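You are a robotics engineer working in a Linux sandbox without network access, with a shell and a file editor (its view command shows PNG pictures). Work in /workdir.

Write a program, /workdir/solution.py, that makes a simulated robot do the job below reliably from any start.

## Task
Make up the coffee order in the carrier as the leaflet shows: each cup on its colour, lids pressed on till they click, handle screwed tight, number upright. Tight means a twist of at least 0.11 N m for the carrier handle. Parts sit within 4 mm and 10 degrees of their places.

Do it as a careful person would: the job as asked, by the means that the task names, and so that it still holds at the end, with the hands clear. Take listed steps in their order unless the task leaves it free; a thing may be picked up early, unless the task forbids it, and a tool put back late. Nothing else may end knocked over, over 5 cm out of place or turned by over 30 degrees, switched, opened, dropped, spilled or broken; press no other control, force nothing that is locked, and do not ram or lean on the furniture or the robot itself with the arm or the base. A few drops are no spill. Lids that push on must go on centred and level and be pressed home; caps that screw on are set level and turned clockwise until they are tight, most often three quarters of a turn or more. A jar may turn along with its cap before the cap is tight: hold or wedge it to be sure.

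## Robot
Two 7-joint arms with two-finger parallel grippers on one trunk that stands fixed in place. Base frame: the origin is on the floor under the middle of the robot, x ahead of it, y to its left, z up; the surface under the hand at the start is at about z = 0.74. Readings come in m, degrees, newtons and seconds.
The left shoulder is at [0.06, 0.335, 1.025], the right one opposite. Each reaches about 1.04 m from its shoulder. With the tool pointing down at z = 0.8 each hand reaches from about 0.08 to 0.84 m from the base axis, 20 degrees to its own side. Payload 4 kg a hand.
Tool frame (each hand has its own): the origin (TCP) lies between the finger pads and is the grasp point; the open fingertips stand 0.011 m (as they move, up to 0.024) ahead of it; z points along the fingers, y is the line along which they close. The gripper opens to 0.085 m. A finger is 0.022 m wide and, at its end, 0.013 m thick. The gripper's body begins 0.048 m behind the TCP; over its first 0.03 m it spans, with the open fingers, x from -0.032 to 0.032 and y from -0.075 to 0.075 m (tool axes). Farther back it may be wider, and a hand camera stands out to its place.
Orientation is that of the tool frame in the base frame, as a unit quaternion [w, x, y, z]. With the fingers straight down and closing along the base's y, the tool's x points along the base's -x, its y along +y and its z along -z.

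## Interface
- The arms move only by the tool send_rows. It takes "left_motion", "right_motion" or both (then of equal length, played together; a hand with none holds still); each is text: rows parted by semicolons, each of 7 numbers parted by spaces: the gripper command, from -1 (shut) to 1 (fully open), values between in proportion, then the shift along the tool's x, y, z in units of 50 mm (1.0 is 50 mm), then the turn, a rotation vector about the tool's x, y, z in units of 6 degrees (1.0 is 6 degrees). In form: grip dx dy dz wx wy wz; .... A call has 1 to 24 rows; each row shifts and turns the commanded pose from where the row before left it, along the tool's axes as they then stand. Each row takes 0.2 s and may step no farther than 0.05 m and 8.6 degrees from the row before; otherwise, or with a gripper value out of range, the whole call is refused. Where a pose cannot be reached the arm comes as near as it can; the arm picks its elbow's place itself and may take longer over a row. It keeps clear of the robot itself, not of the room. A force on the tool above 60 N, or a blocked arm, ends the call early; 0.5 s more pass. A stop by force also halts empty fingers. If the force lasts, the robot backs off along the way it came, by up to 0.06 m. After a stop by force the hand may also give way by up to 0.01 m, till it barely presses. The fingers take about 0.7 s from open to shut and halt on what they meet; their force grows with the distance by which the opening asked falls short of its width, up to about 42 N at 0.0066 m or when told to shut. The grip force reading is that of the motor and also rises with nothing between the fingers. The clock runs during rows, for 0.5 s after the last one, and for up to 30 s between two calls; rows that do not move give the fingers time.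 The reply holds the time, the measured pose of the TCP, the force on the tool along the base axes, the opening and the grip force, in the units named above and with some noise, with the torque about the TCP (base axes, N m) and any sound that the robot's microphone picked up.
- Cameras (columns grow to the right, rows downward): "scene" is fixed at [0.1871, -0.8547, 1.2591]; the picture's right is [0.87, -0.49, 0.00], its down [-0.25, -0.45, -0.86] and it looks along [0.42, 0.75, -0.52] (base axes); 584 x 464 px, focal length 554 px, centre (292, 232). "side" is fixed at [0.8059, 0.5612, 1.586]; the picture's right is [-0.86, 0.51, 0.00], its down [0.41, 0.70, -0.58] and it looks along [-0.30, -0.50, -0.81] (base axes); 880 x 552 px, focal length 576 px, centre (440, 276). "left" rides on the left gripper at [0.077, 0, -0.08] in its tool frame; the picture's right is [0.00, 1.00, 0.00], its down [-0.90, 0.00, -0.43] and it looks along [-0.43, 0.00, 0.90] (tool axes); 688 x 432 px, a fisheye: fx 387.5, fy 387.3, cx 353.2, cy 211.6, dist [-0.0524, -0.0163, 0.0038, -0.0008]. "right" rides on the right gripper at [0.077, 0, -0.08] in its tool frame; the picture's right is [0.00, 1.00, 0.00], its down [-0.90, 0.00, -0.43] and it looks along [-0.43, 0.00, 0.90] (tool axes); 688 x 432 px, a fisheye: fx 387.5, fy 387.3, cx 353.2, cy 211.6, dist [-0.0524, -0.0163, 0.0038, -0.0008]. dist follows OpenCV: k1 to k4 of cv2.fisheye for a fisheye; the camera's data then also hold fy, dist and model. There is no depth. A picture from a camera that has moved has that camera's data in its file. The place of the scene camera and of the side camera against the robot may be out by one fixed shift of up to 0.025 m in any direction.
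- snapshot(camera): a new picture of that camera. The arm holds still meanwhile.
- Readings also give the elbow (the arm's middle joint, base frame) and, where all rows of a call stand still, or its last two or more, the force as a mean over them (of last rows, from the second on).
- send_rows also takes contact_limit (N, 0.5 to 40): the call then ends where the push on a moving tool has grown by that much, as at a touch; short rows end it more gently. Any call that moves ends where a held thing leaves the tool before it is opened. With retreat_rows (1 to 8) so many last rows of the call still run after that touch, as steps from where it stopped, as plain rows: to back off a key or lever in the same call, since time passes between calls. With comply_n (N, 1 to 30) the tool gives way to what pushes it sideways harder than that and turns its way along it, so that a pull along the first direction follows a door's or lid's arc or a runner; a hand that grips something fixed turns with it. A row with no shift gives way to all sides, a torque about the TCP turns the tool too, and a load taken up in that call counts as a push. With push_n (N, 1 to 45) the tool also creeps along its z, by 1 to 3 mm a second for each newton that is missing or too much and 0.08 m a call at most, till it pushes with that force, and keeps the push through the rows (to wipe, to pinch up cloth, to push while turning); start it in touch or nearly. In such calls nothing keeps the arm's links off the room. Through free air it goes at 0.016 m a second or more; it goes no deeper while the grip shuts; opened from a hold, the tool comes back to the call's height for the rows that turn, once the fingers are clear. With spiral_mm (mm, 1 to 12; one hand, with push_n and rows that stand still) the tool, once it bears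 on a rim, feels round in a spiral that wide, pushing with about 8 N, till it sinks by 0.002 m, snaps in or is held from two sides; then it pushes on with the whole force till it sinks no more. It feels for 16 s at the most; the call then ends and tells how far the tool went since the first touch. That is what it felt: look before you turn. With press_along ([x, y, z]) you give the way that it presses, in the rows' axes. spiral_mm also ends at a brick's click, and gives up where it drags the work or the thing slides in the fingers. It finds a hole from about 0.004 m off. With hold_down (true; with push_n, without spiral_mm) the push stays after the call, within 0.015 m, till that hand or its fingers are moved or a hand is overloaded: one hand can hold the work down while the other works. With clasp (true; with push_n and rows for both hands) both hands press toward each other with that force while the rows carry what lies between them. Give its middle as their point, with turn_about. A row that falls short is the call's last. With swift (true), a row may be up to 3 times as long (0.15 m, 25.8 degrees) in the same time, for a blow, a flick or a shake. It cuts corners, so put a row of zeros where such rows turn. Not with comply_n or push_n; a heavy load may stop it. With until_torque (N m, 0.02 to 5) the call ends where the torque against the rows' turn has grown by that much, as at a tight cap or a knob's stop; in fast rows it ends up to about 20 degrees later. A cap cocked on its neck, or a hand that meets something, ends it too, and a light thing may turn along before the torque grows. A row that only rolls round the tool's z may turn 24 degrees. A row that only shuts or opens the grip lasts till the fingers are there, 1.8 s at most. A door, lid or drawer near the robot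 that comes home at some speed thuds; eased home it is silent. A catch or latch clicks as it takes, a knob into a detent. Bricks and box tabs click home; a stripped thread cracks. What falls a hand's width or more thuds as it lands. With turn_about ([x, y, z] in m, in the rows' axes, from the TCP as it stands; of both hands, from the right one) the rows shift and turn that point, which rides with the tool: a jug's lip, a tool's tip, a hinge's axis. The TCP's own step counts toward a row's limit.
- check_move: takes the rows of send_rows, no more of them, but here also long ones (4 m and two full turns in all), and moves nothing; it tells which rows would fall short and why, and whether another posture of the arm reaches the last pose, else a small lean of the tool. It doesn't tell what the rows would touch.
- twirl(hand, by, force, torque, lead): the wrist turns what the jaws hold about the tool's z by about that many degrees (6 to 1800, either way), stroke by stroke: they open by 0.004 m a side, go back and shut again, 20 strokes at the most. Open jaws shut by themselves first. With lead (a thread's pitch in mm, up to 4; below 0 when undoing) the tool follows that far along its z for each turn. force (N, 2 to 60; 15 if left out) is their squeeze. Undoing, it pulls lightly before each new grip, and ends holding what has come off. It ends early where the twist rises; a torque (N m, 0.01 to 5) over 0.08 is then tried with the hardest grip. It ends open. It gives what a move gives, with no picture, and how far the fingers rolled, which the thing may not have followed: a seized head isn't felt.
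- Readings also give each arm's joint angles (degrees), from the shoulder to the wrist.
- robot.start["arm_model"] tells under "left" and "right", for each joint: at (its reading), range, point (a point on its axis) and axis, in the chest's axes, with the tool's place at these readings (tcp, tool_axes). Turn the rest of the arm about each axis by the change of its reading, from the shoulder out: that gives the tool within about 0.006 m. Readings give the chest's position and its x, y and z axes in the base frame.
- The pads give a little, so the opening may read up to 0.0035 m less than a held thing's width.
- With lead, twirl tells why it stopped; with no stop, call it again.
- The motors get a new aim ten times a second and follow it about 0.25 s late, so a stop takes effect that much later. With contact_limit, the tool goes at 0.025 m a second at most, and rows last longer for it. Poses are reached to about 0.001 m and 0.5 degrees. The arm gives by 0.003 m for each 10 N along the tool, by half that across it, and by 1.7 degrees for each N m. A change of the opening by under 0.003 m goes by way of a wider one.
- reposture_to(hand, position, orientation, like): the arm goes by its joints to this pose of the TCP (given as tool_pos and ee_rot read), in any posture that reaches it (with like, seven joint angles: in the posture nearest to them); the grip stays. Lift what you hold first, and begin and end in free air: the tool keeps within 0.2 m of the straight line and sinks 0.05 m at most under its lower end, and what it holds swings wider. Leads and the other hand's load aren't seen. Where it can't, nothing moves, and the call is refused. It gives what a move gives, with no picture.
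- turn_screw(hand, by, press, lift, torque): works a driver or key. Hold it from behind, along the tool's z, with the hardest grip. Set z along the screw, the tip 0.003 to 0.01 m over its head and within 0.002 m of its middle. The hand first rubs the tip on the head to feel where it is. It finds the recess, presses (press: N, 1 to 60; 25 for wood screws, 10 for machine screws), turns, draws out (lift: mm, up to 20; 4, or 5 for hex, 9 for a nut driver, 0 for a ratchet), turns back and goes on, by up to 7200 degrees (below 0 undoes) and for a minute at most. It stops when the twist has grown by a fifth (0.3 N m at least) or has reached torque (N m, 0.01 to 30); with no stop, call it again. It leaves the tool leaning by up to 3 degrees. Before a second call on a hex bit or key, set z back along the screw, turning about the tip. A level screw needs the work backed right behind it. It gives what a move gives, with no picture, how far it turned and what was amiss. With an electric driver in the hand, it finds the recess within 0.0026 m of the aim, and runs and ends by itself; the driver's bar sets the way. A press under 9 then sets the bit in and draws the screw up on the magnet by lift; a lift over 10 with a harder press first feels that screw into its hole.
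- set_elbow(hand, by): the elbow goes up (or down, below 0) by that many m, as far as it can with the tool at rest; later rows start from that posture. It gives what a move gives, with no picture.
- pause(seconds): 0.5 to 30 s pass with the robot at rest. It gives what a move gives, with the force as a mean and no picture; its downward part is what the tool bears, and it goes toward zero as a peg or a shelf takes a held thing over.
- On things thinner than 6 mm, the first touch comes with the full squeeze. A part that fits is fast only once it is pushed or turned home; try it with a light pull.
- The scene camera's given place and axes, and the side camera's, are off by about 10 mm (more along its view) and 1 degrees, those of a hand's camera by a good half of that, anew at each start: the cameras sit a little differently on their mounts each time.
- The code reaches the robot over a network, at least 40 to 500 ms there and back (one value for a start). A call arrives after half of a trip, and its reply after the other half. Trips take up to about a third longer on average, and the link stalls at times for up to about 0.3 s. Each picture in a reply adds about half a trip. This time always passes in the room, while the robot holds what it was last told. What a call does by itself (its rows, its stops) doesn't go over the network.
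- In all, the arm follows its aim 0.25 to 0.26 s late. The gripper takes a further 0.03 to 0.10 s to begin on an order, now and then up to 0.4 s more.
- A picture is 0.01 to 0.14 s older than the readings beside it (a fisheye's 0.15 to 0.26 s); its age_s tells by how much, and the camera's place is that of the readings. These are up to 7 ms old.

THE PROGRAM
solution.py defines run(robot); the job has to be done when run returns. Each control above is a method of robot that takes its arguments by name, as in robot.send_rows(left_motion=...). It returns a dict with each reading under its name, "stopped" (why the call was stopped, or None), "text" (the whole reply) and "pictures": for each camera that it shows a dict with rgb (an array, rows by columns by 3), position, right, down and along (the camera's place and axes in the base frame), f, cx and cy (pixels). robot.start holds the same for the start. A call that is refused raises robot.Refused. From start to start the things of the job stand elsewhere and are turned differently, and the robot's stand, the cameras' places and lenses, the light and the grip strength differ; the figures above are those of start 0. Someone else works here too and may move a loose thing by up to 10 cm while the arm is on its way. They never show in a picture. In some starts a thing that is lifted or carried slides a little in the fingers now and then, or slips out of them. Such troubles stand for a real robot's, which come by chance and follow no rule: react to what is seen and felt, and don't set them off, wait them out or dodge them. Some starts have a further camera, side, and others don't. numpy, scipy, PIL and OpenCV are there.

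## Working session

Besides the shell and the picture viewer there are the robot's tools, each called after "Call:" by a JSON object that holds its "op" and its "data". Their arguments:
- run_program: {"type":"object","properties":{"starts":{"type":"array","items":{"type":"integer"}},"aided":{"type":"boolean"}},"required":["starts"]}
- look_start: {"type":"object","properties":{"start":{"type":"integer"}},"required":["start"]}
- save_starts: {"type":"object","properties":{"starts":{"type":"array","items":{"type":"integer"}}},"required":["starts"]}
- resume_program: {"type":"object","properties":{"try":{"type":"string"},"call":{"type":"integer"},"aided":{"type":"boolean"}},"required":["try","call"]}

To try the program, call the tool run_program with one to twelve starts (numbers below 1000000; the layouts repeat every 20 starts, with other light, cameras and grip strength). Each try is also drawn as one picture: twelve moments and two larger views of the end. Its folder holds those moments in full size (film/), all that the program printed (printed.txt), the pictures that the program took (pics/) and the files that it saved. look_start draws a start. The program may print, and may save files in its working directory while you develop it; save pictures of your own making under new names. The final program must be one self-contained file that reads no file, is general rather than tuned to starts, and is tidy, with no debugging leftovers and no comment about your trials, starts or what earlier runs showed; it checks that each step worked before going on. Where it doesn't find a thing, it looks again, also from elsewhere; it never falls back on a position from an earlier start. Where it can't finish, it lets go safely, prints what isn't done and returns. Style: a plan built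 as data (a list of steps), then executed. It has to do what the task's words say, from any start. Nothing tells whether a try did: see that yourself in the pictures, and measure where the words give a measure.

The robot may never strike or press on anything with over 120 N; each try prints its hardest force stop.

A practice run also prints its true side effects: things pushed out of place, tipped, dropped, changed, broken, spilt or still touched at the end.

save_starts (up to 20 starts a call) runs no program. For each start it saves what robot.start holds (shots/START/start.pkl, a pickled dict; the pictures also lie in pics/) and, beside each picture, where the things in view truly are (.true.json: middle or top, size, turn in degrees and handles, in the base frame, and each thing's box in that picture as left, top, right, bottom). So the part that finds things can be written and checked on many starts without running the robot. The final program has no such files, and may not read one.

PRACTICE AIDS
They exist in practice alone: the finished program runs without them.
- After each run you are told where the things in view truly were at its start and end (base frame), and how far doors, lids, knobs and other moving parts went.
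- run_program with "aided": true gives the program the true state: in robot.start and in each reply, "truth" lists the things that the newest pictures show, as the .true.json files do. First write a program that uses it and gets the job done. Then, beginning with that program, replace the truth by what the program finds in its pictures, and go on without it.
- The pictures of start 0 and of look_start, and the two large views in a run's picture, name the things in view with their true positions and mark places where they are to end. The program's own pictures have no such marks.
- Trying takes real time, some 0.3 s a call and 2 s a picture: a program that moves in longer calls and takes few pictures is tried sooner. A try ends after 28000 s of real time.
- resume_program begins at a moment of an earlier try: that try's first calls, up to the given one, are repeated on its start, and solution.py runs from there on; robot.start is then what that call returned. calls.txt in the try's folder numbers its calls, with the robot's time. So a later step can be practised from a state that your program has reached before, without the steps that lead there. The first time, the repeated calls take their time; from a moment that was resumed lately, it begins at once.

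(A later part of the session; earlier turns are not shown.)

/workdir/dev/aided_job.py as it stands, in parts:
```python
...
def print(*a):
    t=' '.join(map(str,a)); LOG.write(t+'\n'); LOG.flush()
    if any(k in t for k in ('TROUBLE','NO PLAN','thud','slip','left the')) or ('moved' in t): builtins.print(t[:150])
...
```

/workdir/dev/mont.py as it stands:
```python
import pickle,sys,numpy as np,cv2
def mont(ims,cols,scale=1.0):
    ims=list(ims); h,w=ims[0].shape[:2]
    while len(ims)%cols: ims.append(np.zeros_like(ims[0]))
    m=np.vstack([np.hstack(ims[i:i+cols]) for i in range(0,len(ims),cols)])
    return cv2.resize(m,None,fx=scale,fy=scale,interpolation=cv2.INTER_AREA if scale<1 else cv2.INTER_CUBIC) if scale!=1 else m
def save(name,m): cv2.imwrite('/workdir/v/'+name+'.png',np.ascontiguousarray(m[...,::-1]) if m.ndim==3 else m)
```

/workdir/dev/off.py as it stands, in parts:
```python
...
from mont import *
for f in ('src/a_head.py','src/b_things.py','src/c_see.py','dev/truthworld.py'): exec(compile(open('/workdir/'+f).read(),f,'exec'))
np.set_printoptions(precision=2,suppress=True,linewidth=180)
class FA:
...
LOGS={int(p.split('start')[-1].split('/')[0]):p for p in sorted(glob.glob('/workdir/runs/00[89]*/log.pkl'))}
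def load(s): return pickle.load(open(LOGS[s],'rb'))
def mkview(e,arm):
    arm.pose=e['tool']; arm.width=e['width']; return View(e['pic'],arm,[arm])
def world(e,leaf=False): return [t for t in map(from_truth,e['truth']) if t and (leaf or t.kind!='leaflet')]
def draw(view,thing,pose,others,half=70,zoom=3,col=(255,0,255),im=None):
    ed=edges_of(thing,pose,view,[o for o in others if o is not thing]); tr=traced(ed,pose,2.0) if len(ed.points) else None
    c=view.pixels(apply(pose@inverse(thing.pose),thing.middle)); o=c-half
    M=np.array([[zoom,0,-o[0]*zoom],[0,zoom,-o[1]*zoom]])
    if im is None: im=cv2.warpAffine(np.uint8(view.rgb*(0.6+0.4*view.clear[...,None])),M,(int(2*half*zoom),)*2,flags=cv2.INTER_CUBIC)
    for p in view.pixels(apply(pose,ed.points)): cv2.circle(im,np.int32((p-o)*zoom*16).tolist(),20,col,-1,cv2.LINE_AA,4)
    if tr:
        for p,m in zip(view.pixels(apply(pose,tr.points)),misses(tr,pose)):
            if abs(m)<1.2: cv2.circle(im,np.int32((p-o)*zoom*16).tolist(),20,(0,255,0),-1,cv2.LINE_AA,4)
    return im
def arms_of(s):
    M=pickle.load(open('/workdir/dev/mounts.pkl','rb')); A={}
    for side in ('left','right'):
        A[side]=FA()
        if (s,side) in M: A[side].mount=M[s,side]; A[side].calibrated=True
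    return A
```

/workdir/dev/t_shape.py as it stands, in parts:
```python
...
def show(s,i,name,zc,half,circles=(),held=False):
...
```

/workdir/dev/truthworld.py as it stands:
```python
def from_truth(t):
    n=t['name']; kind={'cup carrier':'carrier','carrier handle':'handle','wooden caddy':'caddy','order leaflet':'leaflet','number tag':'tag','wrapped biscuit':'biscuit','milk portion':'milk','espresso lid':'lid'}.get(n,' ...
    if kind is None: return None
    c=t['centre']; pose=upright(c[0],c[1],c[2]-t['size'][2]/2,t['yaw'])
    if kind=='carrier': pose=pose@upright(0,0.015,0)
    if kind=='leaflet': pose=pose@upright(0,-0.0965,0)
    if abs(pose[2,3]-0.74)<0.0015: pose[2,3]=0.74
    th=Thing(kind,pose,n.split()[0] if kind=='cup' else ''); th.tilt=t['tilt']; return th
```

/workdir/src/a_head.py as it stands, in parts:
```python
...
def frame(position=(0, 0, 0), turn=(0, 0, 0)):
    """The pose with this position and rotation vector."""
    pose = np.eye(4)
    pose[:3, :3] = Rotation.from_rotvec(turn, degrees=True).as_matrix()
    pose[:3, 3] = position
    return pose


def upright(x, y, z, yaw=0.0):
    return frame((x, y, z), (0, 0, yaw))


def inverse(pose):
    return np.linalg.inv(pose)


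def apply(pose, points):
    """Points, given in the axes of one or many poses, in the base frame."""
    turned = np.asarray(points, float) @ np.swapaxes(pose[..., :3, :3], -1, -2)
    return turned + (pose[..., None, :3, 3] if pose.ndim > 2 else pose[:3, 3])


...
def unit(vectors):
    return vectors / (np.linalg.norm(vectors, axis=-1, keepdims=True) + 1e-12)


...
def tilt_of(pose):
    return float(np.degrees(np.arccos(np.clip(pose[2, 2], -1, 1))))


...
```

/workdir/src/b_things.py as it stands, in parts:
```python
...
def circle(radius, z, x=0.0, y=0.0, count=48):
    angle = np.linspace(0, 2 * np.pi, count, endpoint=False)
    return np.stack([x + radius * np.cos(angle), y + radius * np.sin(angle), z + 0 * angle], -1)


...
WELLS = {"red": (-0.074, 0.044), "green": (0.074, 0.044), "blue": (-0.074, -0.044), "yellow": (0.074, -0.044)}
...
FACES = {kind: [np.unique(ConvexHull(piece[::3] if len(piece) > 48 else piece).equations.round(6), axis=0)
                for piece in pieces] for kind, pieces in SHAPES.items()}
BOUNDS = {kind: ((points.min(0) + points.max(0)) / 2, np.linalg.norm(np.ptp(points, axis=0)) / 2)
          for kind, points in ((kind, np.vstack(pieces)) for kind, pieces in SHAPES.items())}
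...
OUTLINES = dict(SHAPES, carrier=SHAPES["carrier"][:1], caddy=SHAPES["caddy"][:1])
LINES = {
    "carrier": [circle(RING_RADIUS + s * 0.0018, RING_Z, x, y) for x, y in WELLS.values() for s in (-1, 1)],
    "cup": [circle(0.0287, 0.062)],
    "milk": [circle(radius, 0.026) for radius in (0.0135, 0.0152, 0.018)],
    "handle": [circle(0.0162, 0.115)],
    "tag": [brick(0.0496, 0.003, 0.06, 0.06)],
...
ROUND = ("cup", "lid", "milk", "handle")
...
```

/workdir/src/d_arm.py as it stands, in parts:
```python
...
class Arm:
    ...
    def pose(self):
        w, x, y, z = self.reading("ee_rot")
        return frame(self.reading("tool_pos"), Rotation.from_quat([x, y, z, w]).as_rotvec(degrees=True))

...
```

View /workdir/v/a.png

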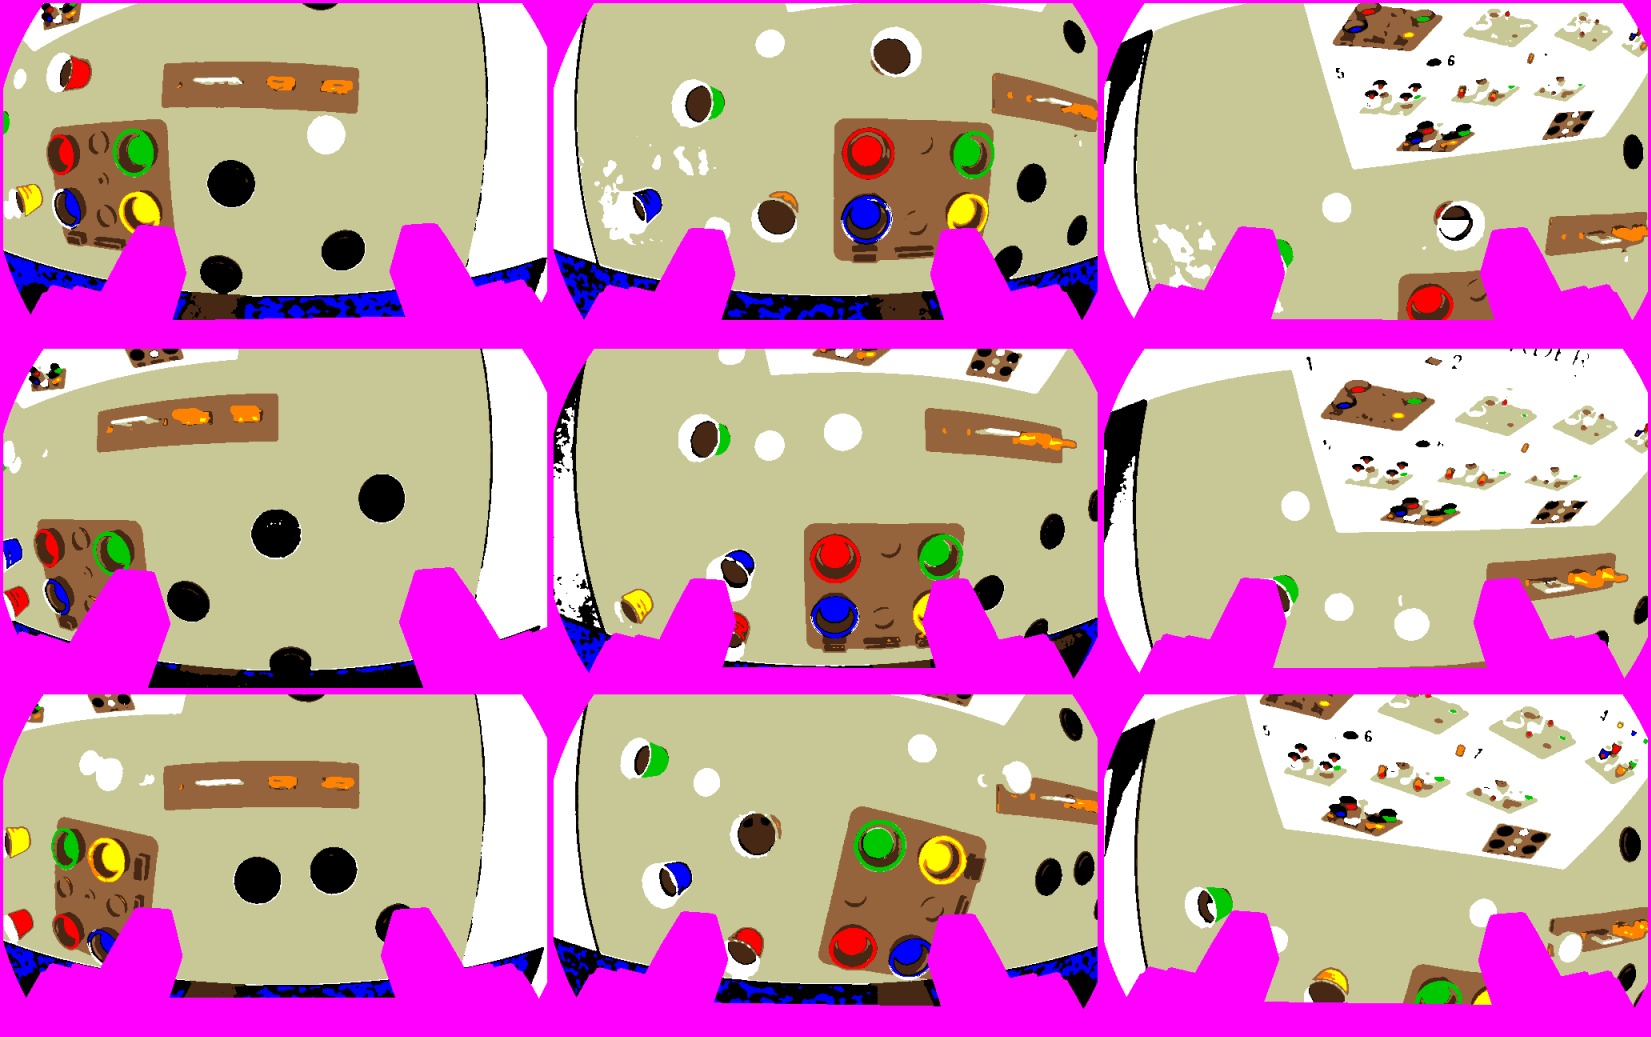

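```bash
cd /workdir; python - <<'E'
s=open('src/c_see.py').read()
a=s.index("def crossed(")
s=s[:a]+'''def entry(eye, points, thing, margin):
    """The share of the way to each point at which the sight line enters the grown thing; inf if it misses."""
    shares = np.full(len(points), np.inf)
    local = apply(inverse(thing.pose), np.vstack([eye, points]))
    middle, radius = BOUNDS[thing.kind]
    if (np.linalg.norm(np.cross(unit(local[1:] - local[0]), middle - local[0]), axis=1) < radius + margin).any():
        for faces in FACES[thing.kind]:
            outside = local @ faces[:, :3].T + faces[:, 3] - margin
            closing = outside[:1] - outside[1:]
            share = outside[:1] / np.where(closing == 0, 1e-12, closing)
            enters, leaves = np.where(closing >= 0, share, 0).max(1), np.where(closing < 0, share, np.inf).min(1)
            shares = np.where(enters < leaves, np.minimum(shares, enters), shares)
    return shares


def hidden(eye, points, things):
    """Whether any of the things stands in front of each point."""
    near = 1 - 0.006 / np.linalg.norm(points - eye, axis=1)
    return np.any([near < 0] + [entry(eye, points, thing, 0.002) < near for thing in things], 0)


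# ---------------------------------------------------------------- fitting things to their edges

class Edges(NamedTuple):
    """Points on the edges of things that a view shows."""
    view: View
    points: np.ndarray      # in the base frame, before the things are moved
    normals: np.ndarray     # across each edge in the picture
    found: np.ndarray = None


def contour(piece, eye, spacing):
    """Evenly spaced points round a convex piece as it is seen from the eye, and their tangents."""
    towards = unit(piece.mean(0) - eye)
    flat = (piece - eye) / ((piece - eye) @ towards).clip(0.01)[:, None] @ np.linalg.svd(towards[None])[2][1:].T
    loop = piece[cv2.convexHull(np.float32(flat), returnPoints=False)[:, 0]]
    sides = np.roll(loop, -1, 0) - loop
    ends = np.cumsum(np.linalg.norm(sides, axis=1))
    along = np.arange(0, ends[-1], spacing)
    i = np.searchsorted(ends, along)
    return loop[i] + sides[i] - unit(sides[i]) * (ends[i] - along)[:, None], unit(sides[i])


def edges_of(group, motion, view, others):
    """The edges that the view would show of the group after this motion."""
    eye, kept = apply(inverse(motion), view.eye), []
    for thing in group:
        spacing = 5 * np.linalg.norm(eye - thing.middle) / view.focus[0]
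        for pieces, reach in ((OUTLINES[thing.kind], np.inf), (LINES.get(thing.kind), 1.0)):
            if pieces:
                points, tangents = map(np.vstack, zip(*(contour(apply(thing.pose, piece), eye, spacing) for piece in pieces)))
                shown = sample(view.clear, view.pixels(apply(motion, points))) > 0.5
                shown[shown] = entry(eye, points[shown], thing, -0.0003) >= reach
                shown[shown] = ~hidden(eye, points[shown], [other for other in group if other is not thing])
                shown[shown] = ~hidden(view.eye, apply(motion, points[shown]), others)
                kept.append((points[shown], tangents[shown]))
    points, tangents = map(np.vstack, zip(*kept))
    ahead = view.pixels(apply(motion, points + 1e-4 * tangents)) - view.pixels(apply(motion, points))
    return Edges(view, points, unit(ahead)[:, ::-1] * (1, -1))


def traced(edges, motion, within):
    """The edges with the nearest step in colour across each, where there is one within so many pixels."""
    offsets = np.arange(-within - 0.25, within + 0.26, 0.25)
    pixels, normals = edges.view.pixels(apply(motion, edges.points)), edges.normals[:, None]
    across = pixels[:, None] + offsets[:, None] * normals
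    slope = sum(sample(edges.view.slope, across + aside * normals[..., ::-1] * (1, -1)) for aside in (-1.5, 0, 1.5)) / 3
    steep = np.linalg.norm(slope[..., :3] * normals[..., :1] + slope[..., 3:] * normals[..., 1:], axis=-1)
    along = np.linalg.norm(slope[..., :3] * normals[..., 1:] - slope[..., 3:] * normals[..., :1], axis=-1)
    inner = steep[:, 1:-1]
    peaks = (inner > steep[:, :-2]) & (inner >= steep[:, 2:]) & (inner > np.maximum(FAINT_EDGE, 1.6 * along[:, 1:-1]))
    best = (peaks * np.sqrt(inner) * np.exp(-(offsets[1:-1] / within) ** 2)).argmax(1)
    kept = peaks.any(1)
    return Edges(edges.view, edges.points[kept], edges.normals[kept], across[np.arange(len(best)), best + 1][kept])


def misses(matched, motion):
    """By how many pixels each traced edge lies off the moved things."""
    return np.concatenate([((view.pixels(apply(motion, points)) - found) * normals).sum(1)
                           for view, points, normals, found in matched])


def adjusted(errors, values, scale=0.6):
    """Parameters, each in units of its own uncertainty, that make the pixel errors small."""
    for _ in range(6):
        now = errors(values)
        slopes = np.array([errors(values + step) - now for step in np.eye(len(values)) / 1000]) * 1000
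        weighted = slopes / (1 + (now / scale) ** 2) / 4
        values = values - np.linalg.solve(weighted @ slopes.T + np.eye(len(values)), weighted @ now + values)
    return values


class Fit(NamedTuple):
    support: float      # the share of the edges that the pictures bear out
    motion: np.ndarray

    def move(self, group):
        for thing in group:
            thing.pose = self.motion @ thing.pose


def fit(group, views, others, freedom, axes=None, tries=3):
    """The motion that lays the group on its edges. It may shift and turn by about the freedom, in these axes."""
    axes = frame(group[0].middle) if axes is None else axes
    basis = np.diag(freedom)[np.flatnonzero(freedom)]
    others = [other for other in others if other not in group]
    chance = np.random.default_rng(0)

    def motion(values):
        return axes @ frame(*np.split(values @ basis, 2)) @ inverse(axes)

    def seen(values):
        return [edges for edges in (edges_of(group, motion(values), view, others) for view in views) if len(edges.points)]

    def scattered(values, spread, count):
        """Values round these, in the order of how well they lay the edges along the grain of the pictures."""
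        trials = np.vstack([0 * values, spread * chance.normal(size=(count, len(basis)))])
        scores = -0.004 * ((values + trials) ** 2).sum(1)
        every, nudged = seen(values), np.array([motion(values + step) for step in np.eye(len(basis) + 1)[:, 1:] / 100])
        for view, points, normals, _ in every:
            points, normals = (array[::1 + len(array) // 120] for array in (points, normals))
            pixels = view.pixels(apply(nudged, points))
            moves = (pixels[1:] - pixels[0]) * 100
            blur = np.clip(0.12 * spread * np.abs((moves * normals).sum(-1)).mean(1).sum(), 0.5, 3)
            grain = sample(cv2.GaussianBlur(view.grain, (0, 0), blur), pixels[0] + np.tensordot(trials, moves, 1))
            wanted = np.stack([normals[:, 0] ** 2 - normals[:, 1] ** 2, 2 * normals.prod(1)], 1)
            scores += (grain * wanted).sum((1, 2)) / max(len(points), 30) / len(every)
        return values + trials[np.argsort(-scores)]

    def refined(values):
        for spread in (0.35, 0.12):
            values = scattered(values, spread, 300)[0]
        for within in (3.0, 2.0):
            every = seen(values)
            if not every:
                return -1.0, Fit(0.0, np.eye(4))
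            matched = [traced(edges, motion(values), within) for edges in every]
            values = adjusted(lambda v: misses(matched, motion(v)), values)
        support = np.exp(-misses(matched, motion(values)) ** 2 / 3).sum() / (sum(len(edges.points) for edges in every) + 8)
        return support - 0.004 * values @ values, Fit(float(support), motion(values))

    starts = []
    for values in scattered(np.zeros(len(basis)), 1.0, 400 * len(basis))[:100]:
        if len(starts) < tries and all(np.linalg.norm(values - start) > 0.7 for start in starts):
            starts.append(values)
    return max(map(refined, starts), key=lambda result: result[0])[1]


def calibrate(arm, views, carrier, others):
    """Set the camera's place on its mount from views of the carrier; gives the carrier's fit."""
    motions = [fit([carrier], [view], others, (0.008, 0.008, 0.012, 0, 0, 2)).motion for view in views]
    axes, values = frame(carrier.middle), np.zeros(10)

    def adopt(values):
        arm.mount = frame((0.006, 0.006, 0.012) * values[:3], 0.7 * values[3:6])
        return axes @ upright(*(0.02, 0.02, ZFREE, 5) * values[6:]) @ inverse(axes)

    for within, scale in ((3.0, 8.0), (3.0, 2.0), (2.0, 0.6), (2.0, 0.6)):
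        every = [edges_of([carrier], motion, view, others) for view, motion in zip(views, motions)]
        matched = [traced(edges, motion, within) for edges, motion in zip(every, motions)]
        values = adjusted(lambda v: misses(matched, adopt(v)), values, scale)
        motions = [adopt(values)] * len(views)
    return Fit(float((np.abs(misses(matched, motions[0])) < 1.2).sum() / sum(len(edges.points) for edges in every)), motions[0])


# ---------------------------------------------------------------- searching by paint

COATS = {"lid": BLACK, "milk": WHITE, "handle": WHITE, "tag": WHITE, "biscuit": ORANGE, "caddy": BROWN,
         "carrier": BROWN, "cup": WHITE | BLACK | COFFEE}


def pivot_of(thing):
    """The middle of the thing's bulkiest piece."""
    return max(thing.pieces(), key=lambda piece: ConvexHull(piece).volume).mean(0)


def signature(group):
    """Sets of points on top of the group and round it, each with the paints that it should show."""
    base, pivot, chance = group[0], pivot_of(group[0]), np.random.default_rng(0)
    if base.kind == "leaflet":
        foot, lean = np.linspace((-0.2, 0, 0), (0.2, 0, 0), 21), np.array([0, 0.63, 1])
        side = np.linspace(0.01 * lean, 0.08 * lean, 4)
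        sets = [(np.vstack([0.02 * lean, foot + 0.008 * lean, side + foot[0], side + foot[-1]]), WHITE),
                (foot - (0, 0.012, 0), ~WHITE), (side + (-0.23, -0.02, 0), ~WHITE), (side + (0.23, -0.02, 0), ~WHITE)]
        return [(apply(base.pose, points), paints) for points, paints in sets]
    above, reach = pivot + (0, 0, 50), 2 * BOUNDS[base.kind][1]
    plan = pivot + np.vstack([(0, 0), chance.uniform(-reach, reach, (6000, 2))]) @ np.eye(2, 3)
    tops = np.array([entry(above, plan, thing, -0.001) for thing in group])
    on = np.isfinite(tops.min(0))
    points = above + tops.min(0)[on, None] * (plan[on] - above)
    paints = np.array([COATS[thing.kind] for thing in group])[tops.argmin(0)[on]]
    if base.kind == "carrier":
        local = apply(inverse(base.pose), points)
        for colour, well in WELLS.items():
            off = np.where(paints == BROWN, np.linalg.norm(local[:, :2] - well, axis=1), 1)
            points[off < 0.013, 2] -= 0.016
            paints = np.where(off < 0.013, COLOURS[colour], np.where(off < 0.036, 0, paints))
    wide = entry(above, plan, base, 0.013)
    beside = np.isfinite(wide) & ~np.isfinite(entry(above, plan, base, 0.007))
    around = above + wide[beside, None] * (plan[beside] - above)
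    around[:, 2] = np.median(points[:, 2]) if len(group) == 1 and base.kind in ROUND and tilt_of(base.pose) < 20 else pivot[2]
    return [(points[paints == paint][:24], paint) for paint in dict.fromkeys(paints.tolist()) if paint] + [
        (around[:24], TABLE if COATS[base.kind] == BROWN else TABLE | BROWN)]


def showing(views, points, paints):
    """For each row of points, the share of them that show one of these paints."""
    seen = np.array([view.paint_at(points) for view in views])
    return ((seen & np.uint16(paints & 0xFFFF)) > 0).sum((0, -1)) / ((seen > 0).sum((0, -1)) + 0.3 * points.shape[-2])


def candidates(group, views, area, yaws):
    """Motions that bring the group to places in the area where the paints suggest it, best first."""
    sets = signature(group)
    pivot = sets[0][0][0] * (1, 1, 0)
    stride = max(0.005, BOUNDS[group[0].kind][1] / 20)
    places = np.stack(np.meshgrid(*(np.arange(*span, stride) for span in area), [0]), -1).reshape(-1, 3)
    places = places[showing(views, places[:, None] + sets[0][0][:1] - pivot, sets[0][1]) > 0.3]
    likeness = np.ones((len(yaws), len(places)))
    for row, yaw in zip(likeness, yaws):
        for points, paints in sets:
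            alive = row > 0.03
            row[alive] *= showing(views, places[alive, None] + apply(upright(0, 0, 0, yaw), points - pivot), paints)
    best = likeness.max(0)
    while best.max(initial=0) > 0.03:
        i = best.argmax()
        yield float(best[i]), upright(*places[i], yaws[likeness[:, i].argmax()]) @ frame(-pivot)
        best[np.linalg.norm(places - places[i], axis=1) < 0.018] = 0


def presence(thing, view, others):
    """The share of the thing's top that shows its paint; None if too little of it is in view."""
    points, paints = signature([thing])[0]
    seen = view.paint_at(points)
    seen = seen[(seen > 0) & ~hidden(view.eye, points, [other for other in others if other is not thing])]
    return float(((seen & paints) > 0).mean()) if len(seen) > 0.6 * len(points) else None


def colour_votes(cup, views):
    """How much of each colour the views show on the cup's wall."""
    wall = apply(cup.pose, np.vstack([circle(0.0222 + 0.13 * z, z, count=24) for z in (0.01, 0.02, 0.03, 0.04)]))
    seen = np.concatenate([view.paint_at(wall[entry(view.eye, wall, cup, 0.0) > 1]) for view in views])
    return [int((seen == paint).sum()) for paint in COLOURS.values()]


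'''
open('src/c_see.py','w').write(s)
s=open('dev/off.py').read()
a=s.index('def draw('); b=s.index('def arms_of')
s=s[:a]+'''ZFREE=0.0001
def draw(view,group,others,half=70,zoom=3,col=(255,0,255)):
    I=np.eye(4); ed=edges_of(group,I,view,[o for o in others if o not in group]); tr=traced(ed,I,2.0) if len(ed.points) else None
    o=view.pixels(group[0].middle)-half; M=np.array([[zoom,0,-o[0]*zoom],[0,zoom,-o[1]*zoom]])
    im=cv2.warpAffine(np.uint8(view.rgb*(0.6+0.4*view.clear[...,None])),M,(int(round(2*half*zoom)),)*2,flags=cv2.INTER_CUBIC)
    for p in view.pixels(ed.points): cv2.circle(im,np.int32((p-o)*zoom*16).tolist(),20,col,-1,cv2.LINE_AA,4)
    if tr:
        for p,m in zip(view.pixels(tr.points),misses([tr],I)):
            if abs(m)<1.2: cv2.circle(im,np.int32((p-o)*zoom*16).tolist(),20,(0,255,0),-1,cv2.LINE_AA,4)
    return im
'''+s[b:]
open('dev/off.py','w').write(s)
E
cd dev; cat > t_cal.py <<'E'
import off
from off import *
M={}
for s in LOGS:
    L=load(s)
    for side in ('left','right'):
        es=[e for e in L if e['side']==side and e['tag']=='calib']
        if len(es)<3: continue
        out=[]
        for off.ZFREE in (0.01,0.0001):
            arm=FA(); t=time.time(); V=[mkview(e,arm) for e in es]; W=world(es[0]); c=[t for t in W if t.kind=='carrier'][0]; true=c.pose.copy()
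            c.pose=c.pose@upright(0.003,-0.004,0,1); W.remove(c)
            r=calibrate(arm,V,c,W); r.move([c]); M[s,side]=arm.mount
            out+=[round(r.support,2),arm.mount[:3,3]*1000,(c.pose-true)[:3,3]*1000]
        print(s,side,*out,round(time.time()-t,1))
pickle.dump(M,open('mounts.pkl','wb'))
E
python t_cal.py
```

```text
0 left 0.94 [  6.18   3.79 -10.42] [0.14 0.03 0.02] 0.94 [  6.18   3.78 -10.4 ] [0.14 0.03 0.  ] 2.0
0 right 0.93 [-1.43 -3.28 -0.44] [-0.56 -0.43 -0.03] 0.93 [-1.41 -3.25 -0.46] [-0.56 -0.42 -0.  ] 1.9
9 left 0.95 [ 0.5  -4.06  0.51] [0.68 0.53 0.18] 0.95 [ 0.42 -4.13  0.67] [0.69 0.49 0.01] 1.7
9 right 0.95 [-4.12 -1.41  6.71] [ 0.54 -1.   -0.07] 0.95 [-4.02 -1.41  6.65] [ 0.52 -1.   -0.  ] 1.7
104 left 0.94 [-0.06 -7.12 -3.65] [ 0.64 -0.53 -0.67] 0.94 [ 0.21 -7.   -4.18] [ 0.6  -0.41 -0.03] 1.8
104 right 0.95 [-1.92  2.13 20.94] [ 0.5  -1.23 -0.83] 0.95 [-1.18  2.4  20.23] [ 0.32 -1.25 -0.04] 1.7
110 left 0.94 [ 0.47  1.6  -8.14] [-0.33 -0.18 -0.33] 0.94 [ 0.64  1.7  -8.41] [-0.34 -0.13 -0.01] 1.7
110 right 0.95 [ 3.03  1.76 15.73] [-1.11  0.72  0.33] 0.95 [ 2.83  1.72 15.99] [-1.05  0.71  0.02] 1.7
112 left 0.93 [-1.34 -1.47  6.11] [-0.34  0.35 -0.33] 0.93 [-1.2  -1.4   5.83] [-0.35  0.42 -0.01] 1.7
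112 right 0.95 [4.99 0.3  6.92] [ 0.93  0.39 -0.09] 0.95 [5.07 0.33 6.84] [ 0.91  0.39 -0.  ] 1.7
119 left 0.93 [ 2.52 -1.35  2.77] [ 0.74  0.06 -0.3 ] 0.93 [ 2.67 -1.19  2.51] [ 0.73  0.12 -0.02] 1.7
119 right 0.94 [-2.31  1.21  3.64] [ 1.04 -1.31  0.02] 0.94 [-2.34  1.22  3.65] [ 1.05 -1.31  0.  ] 1.7
```

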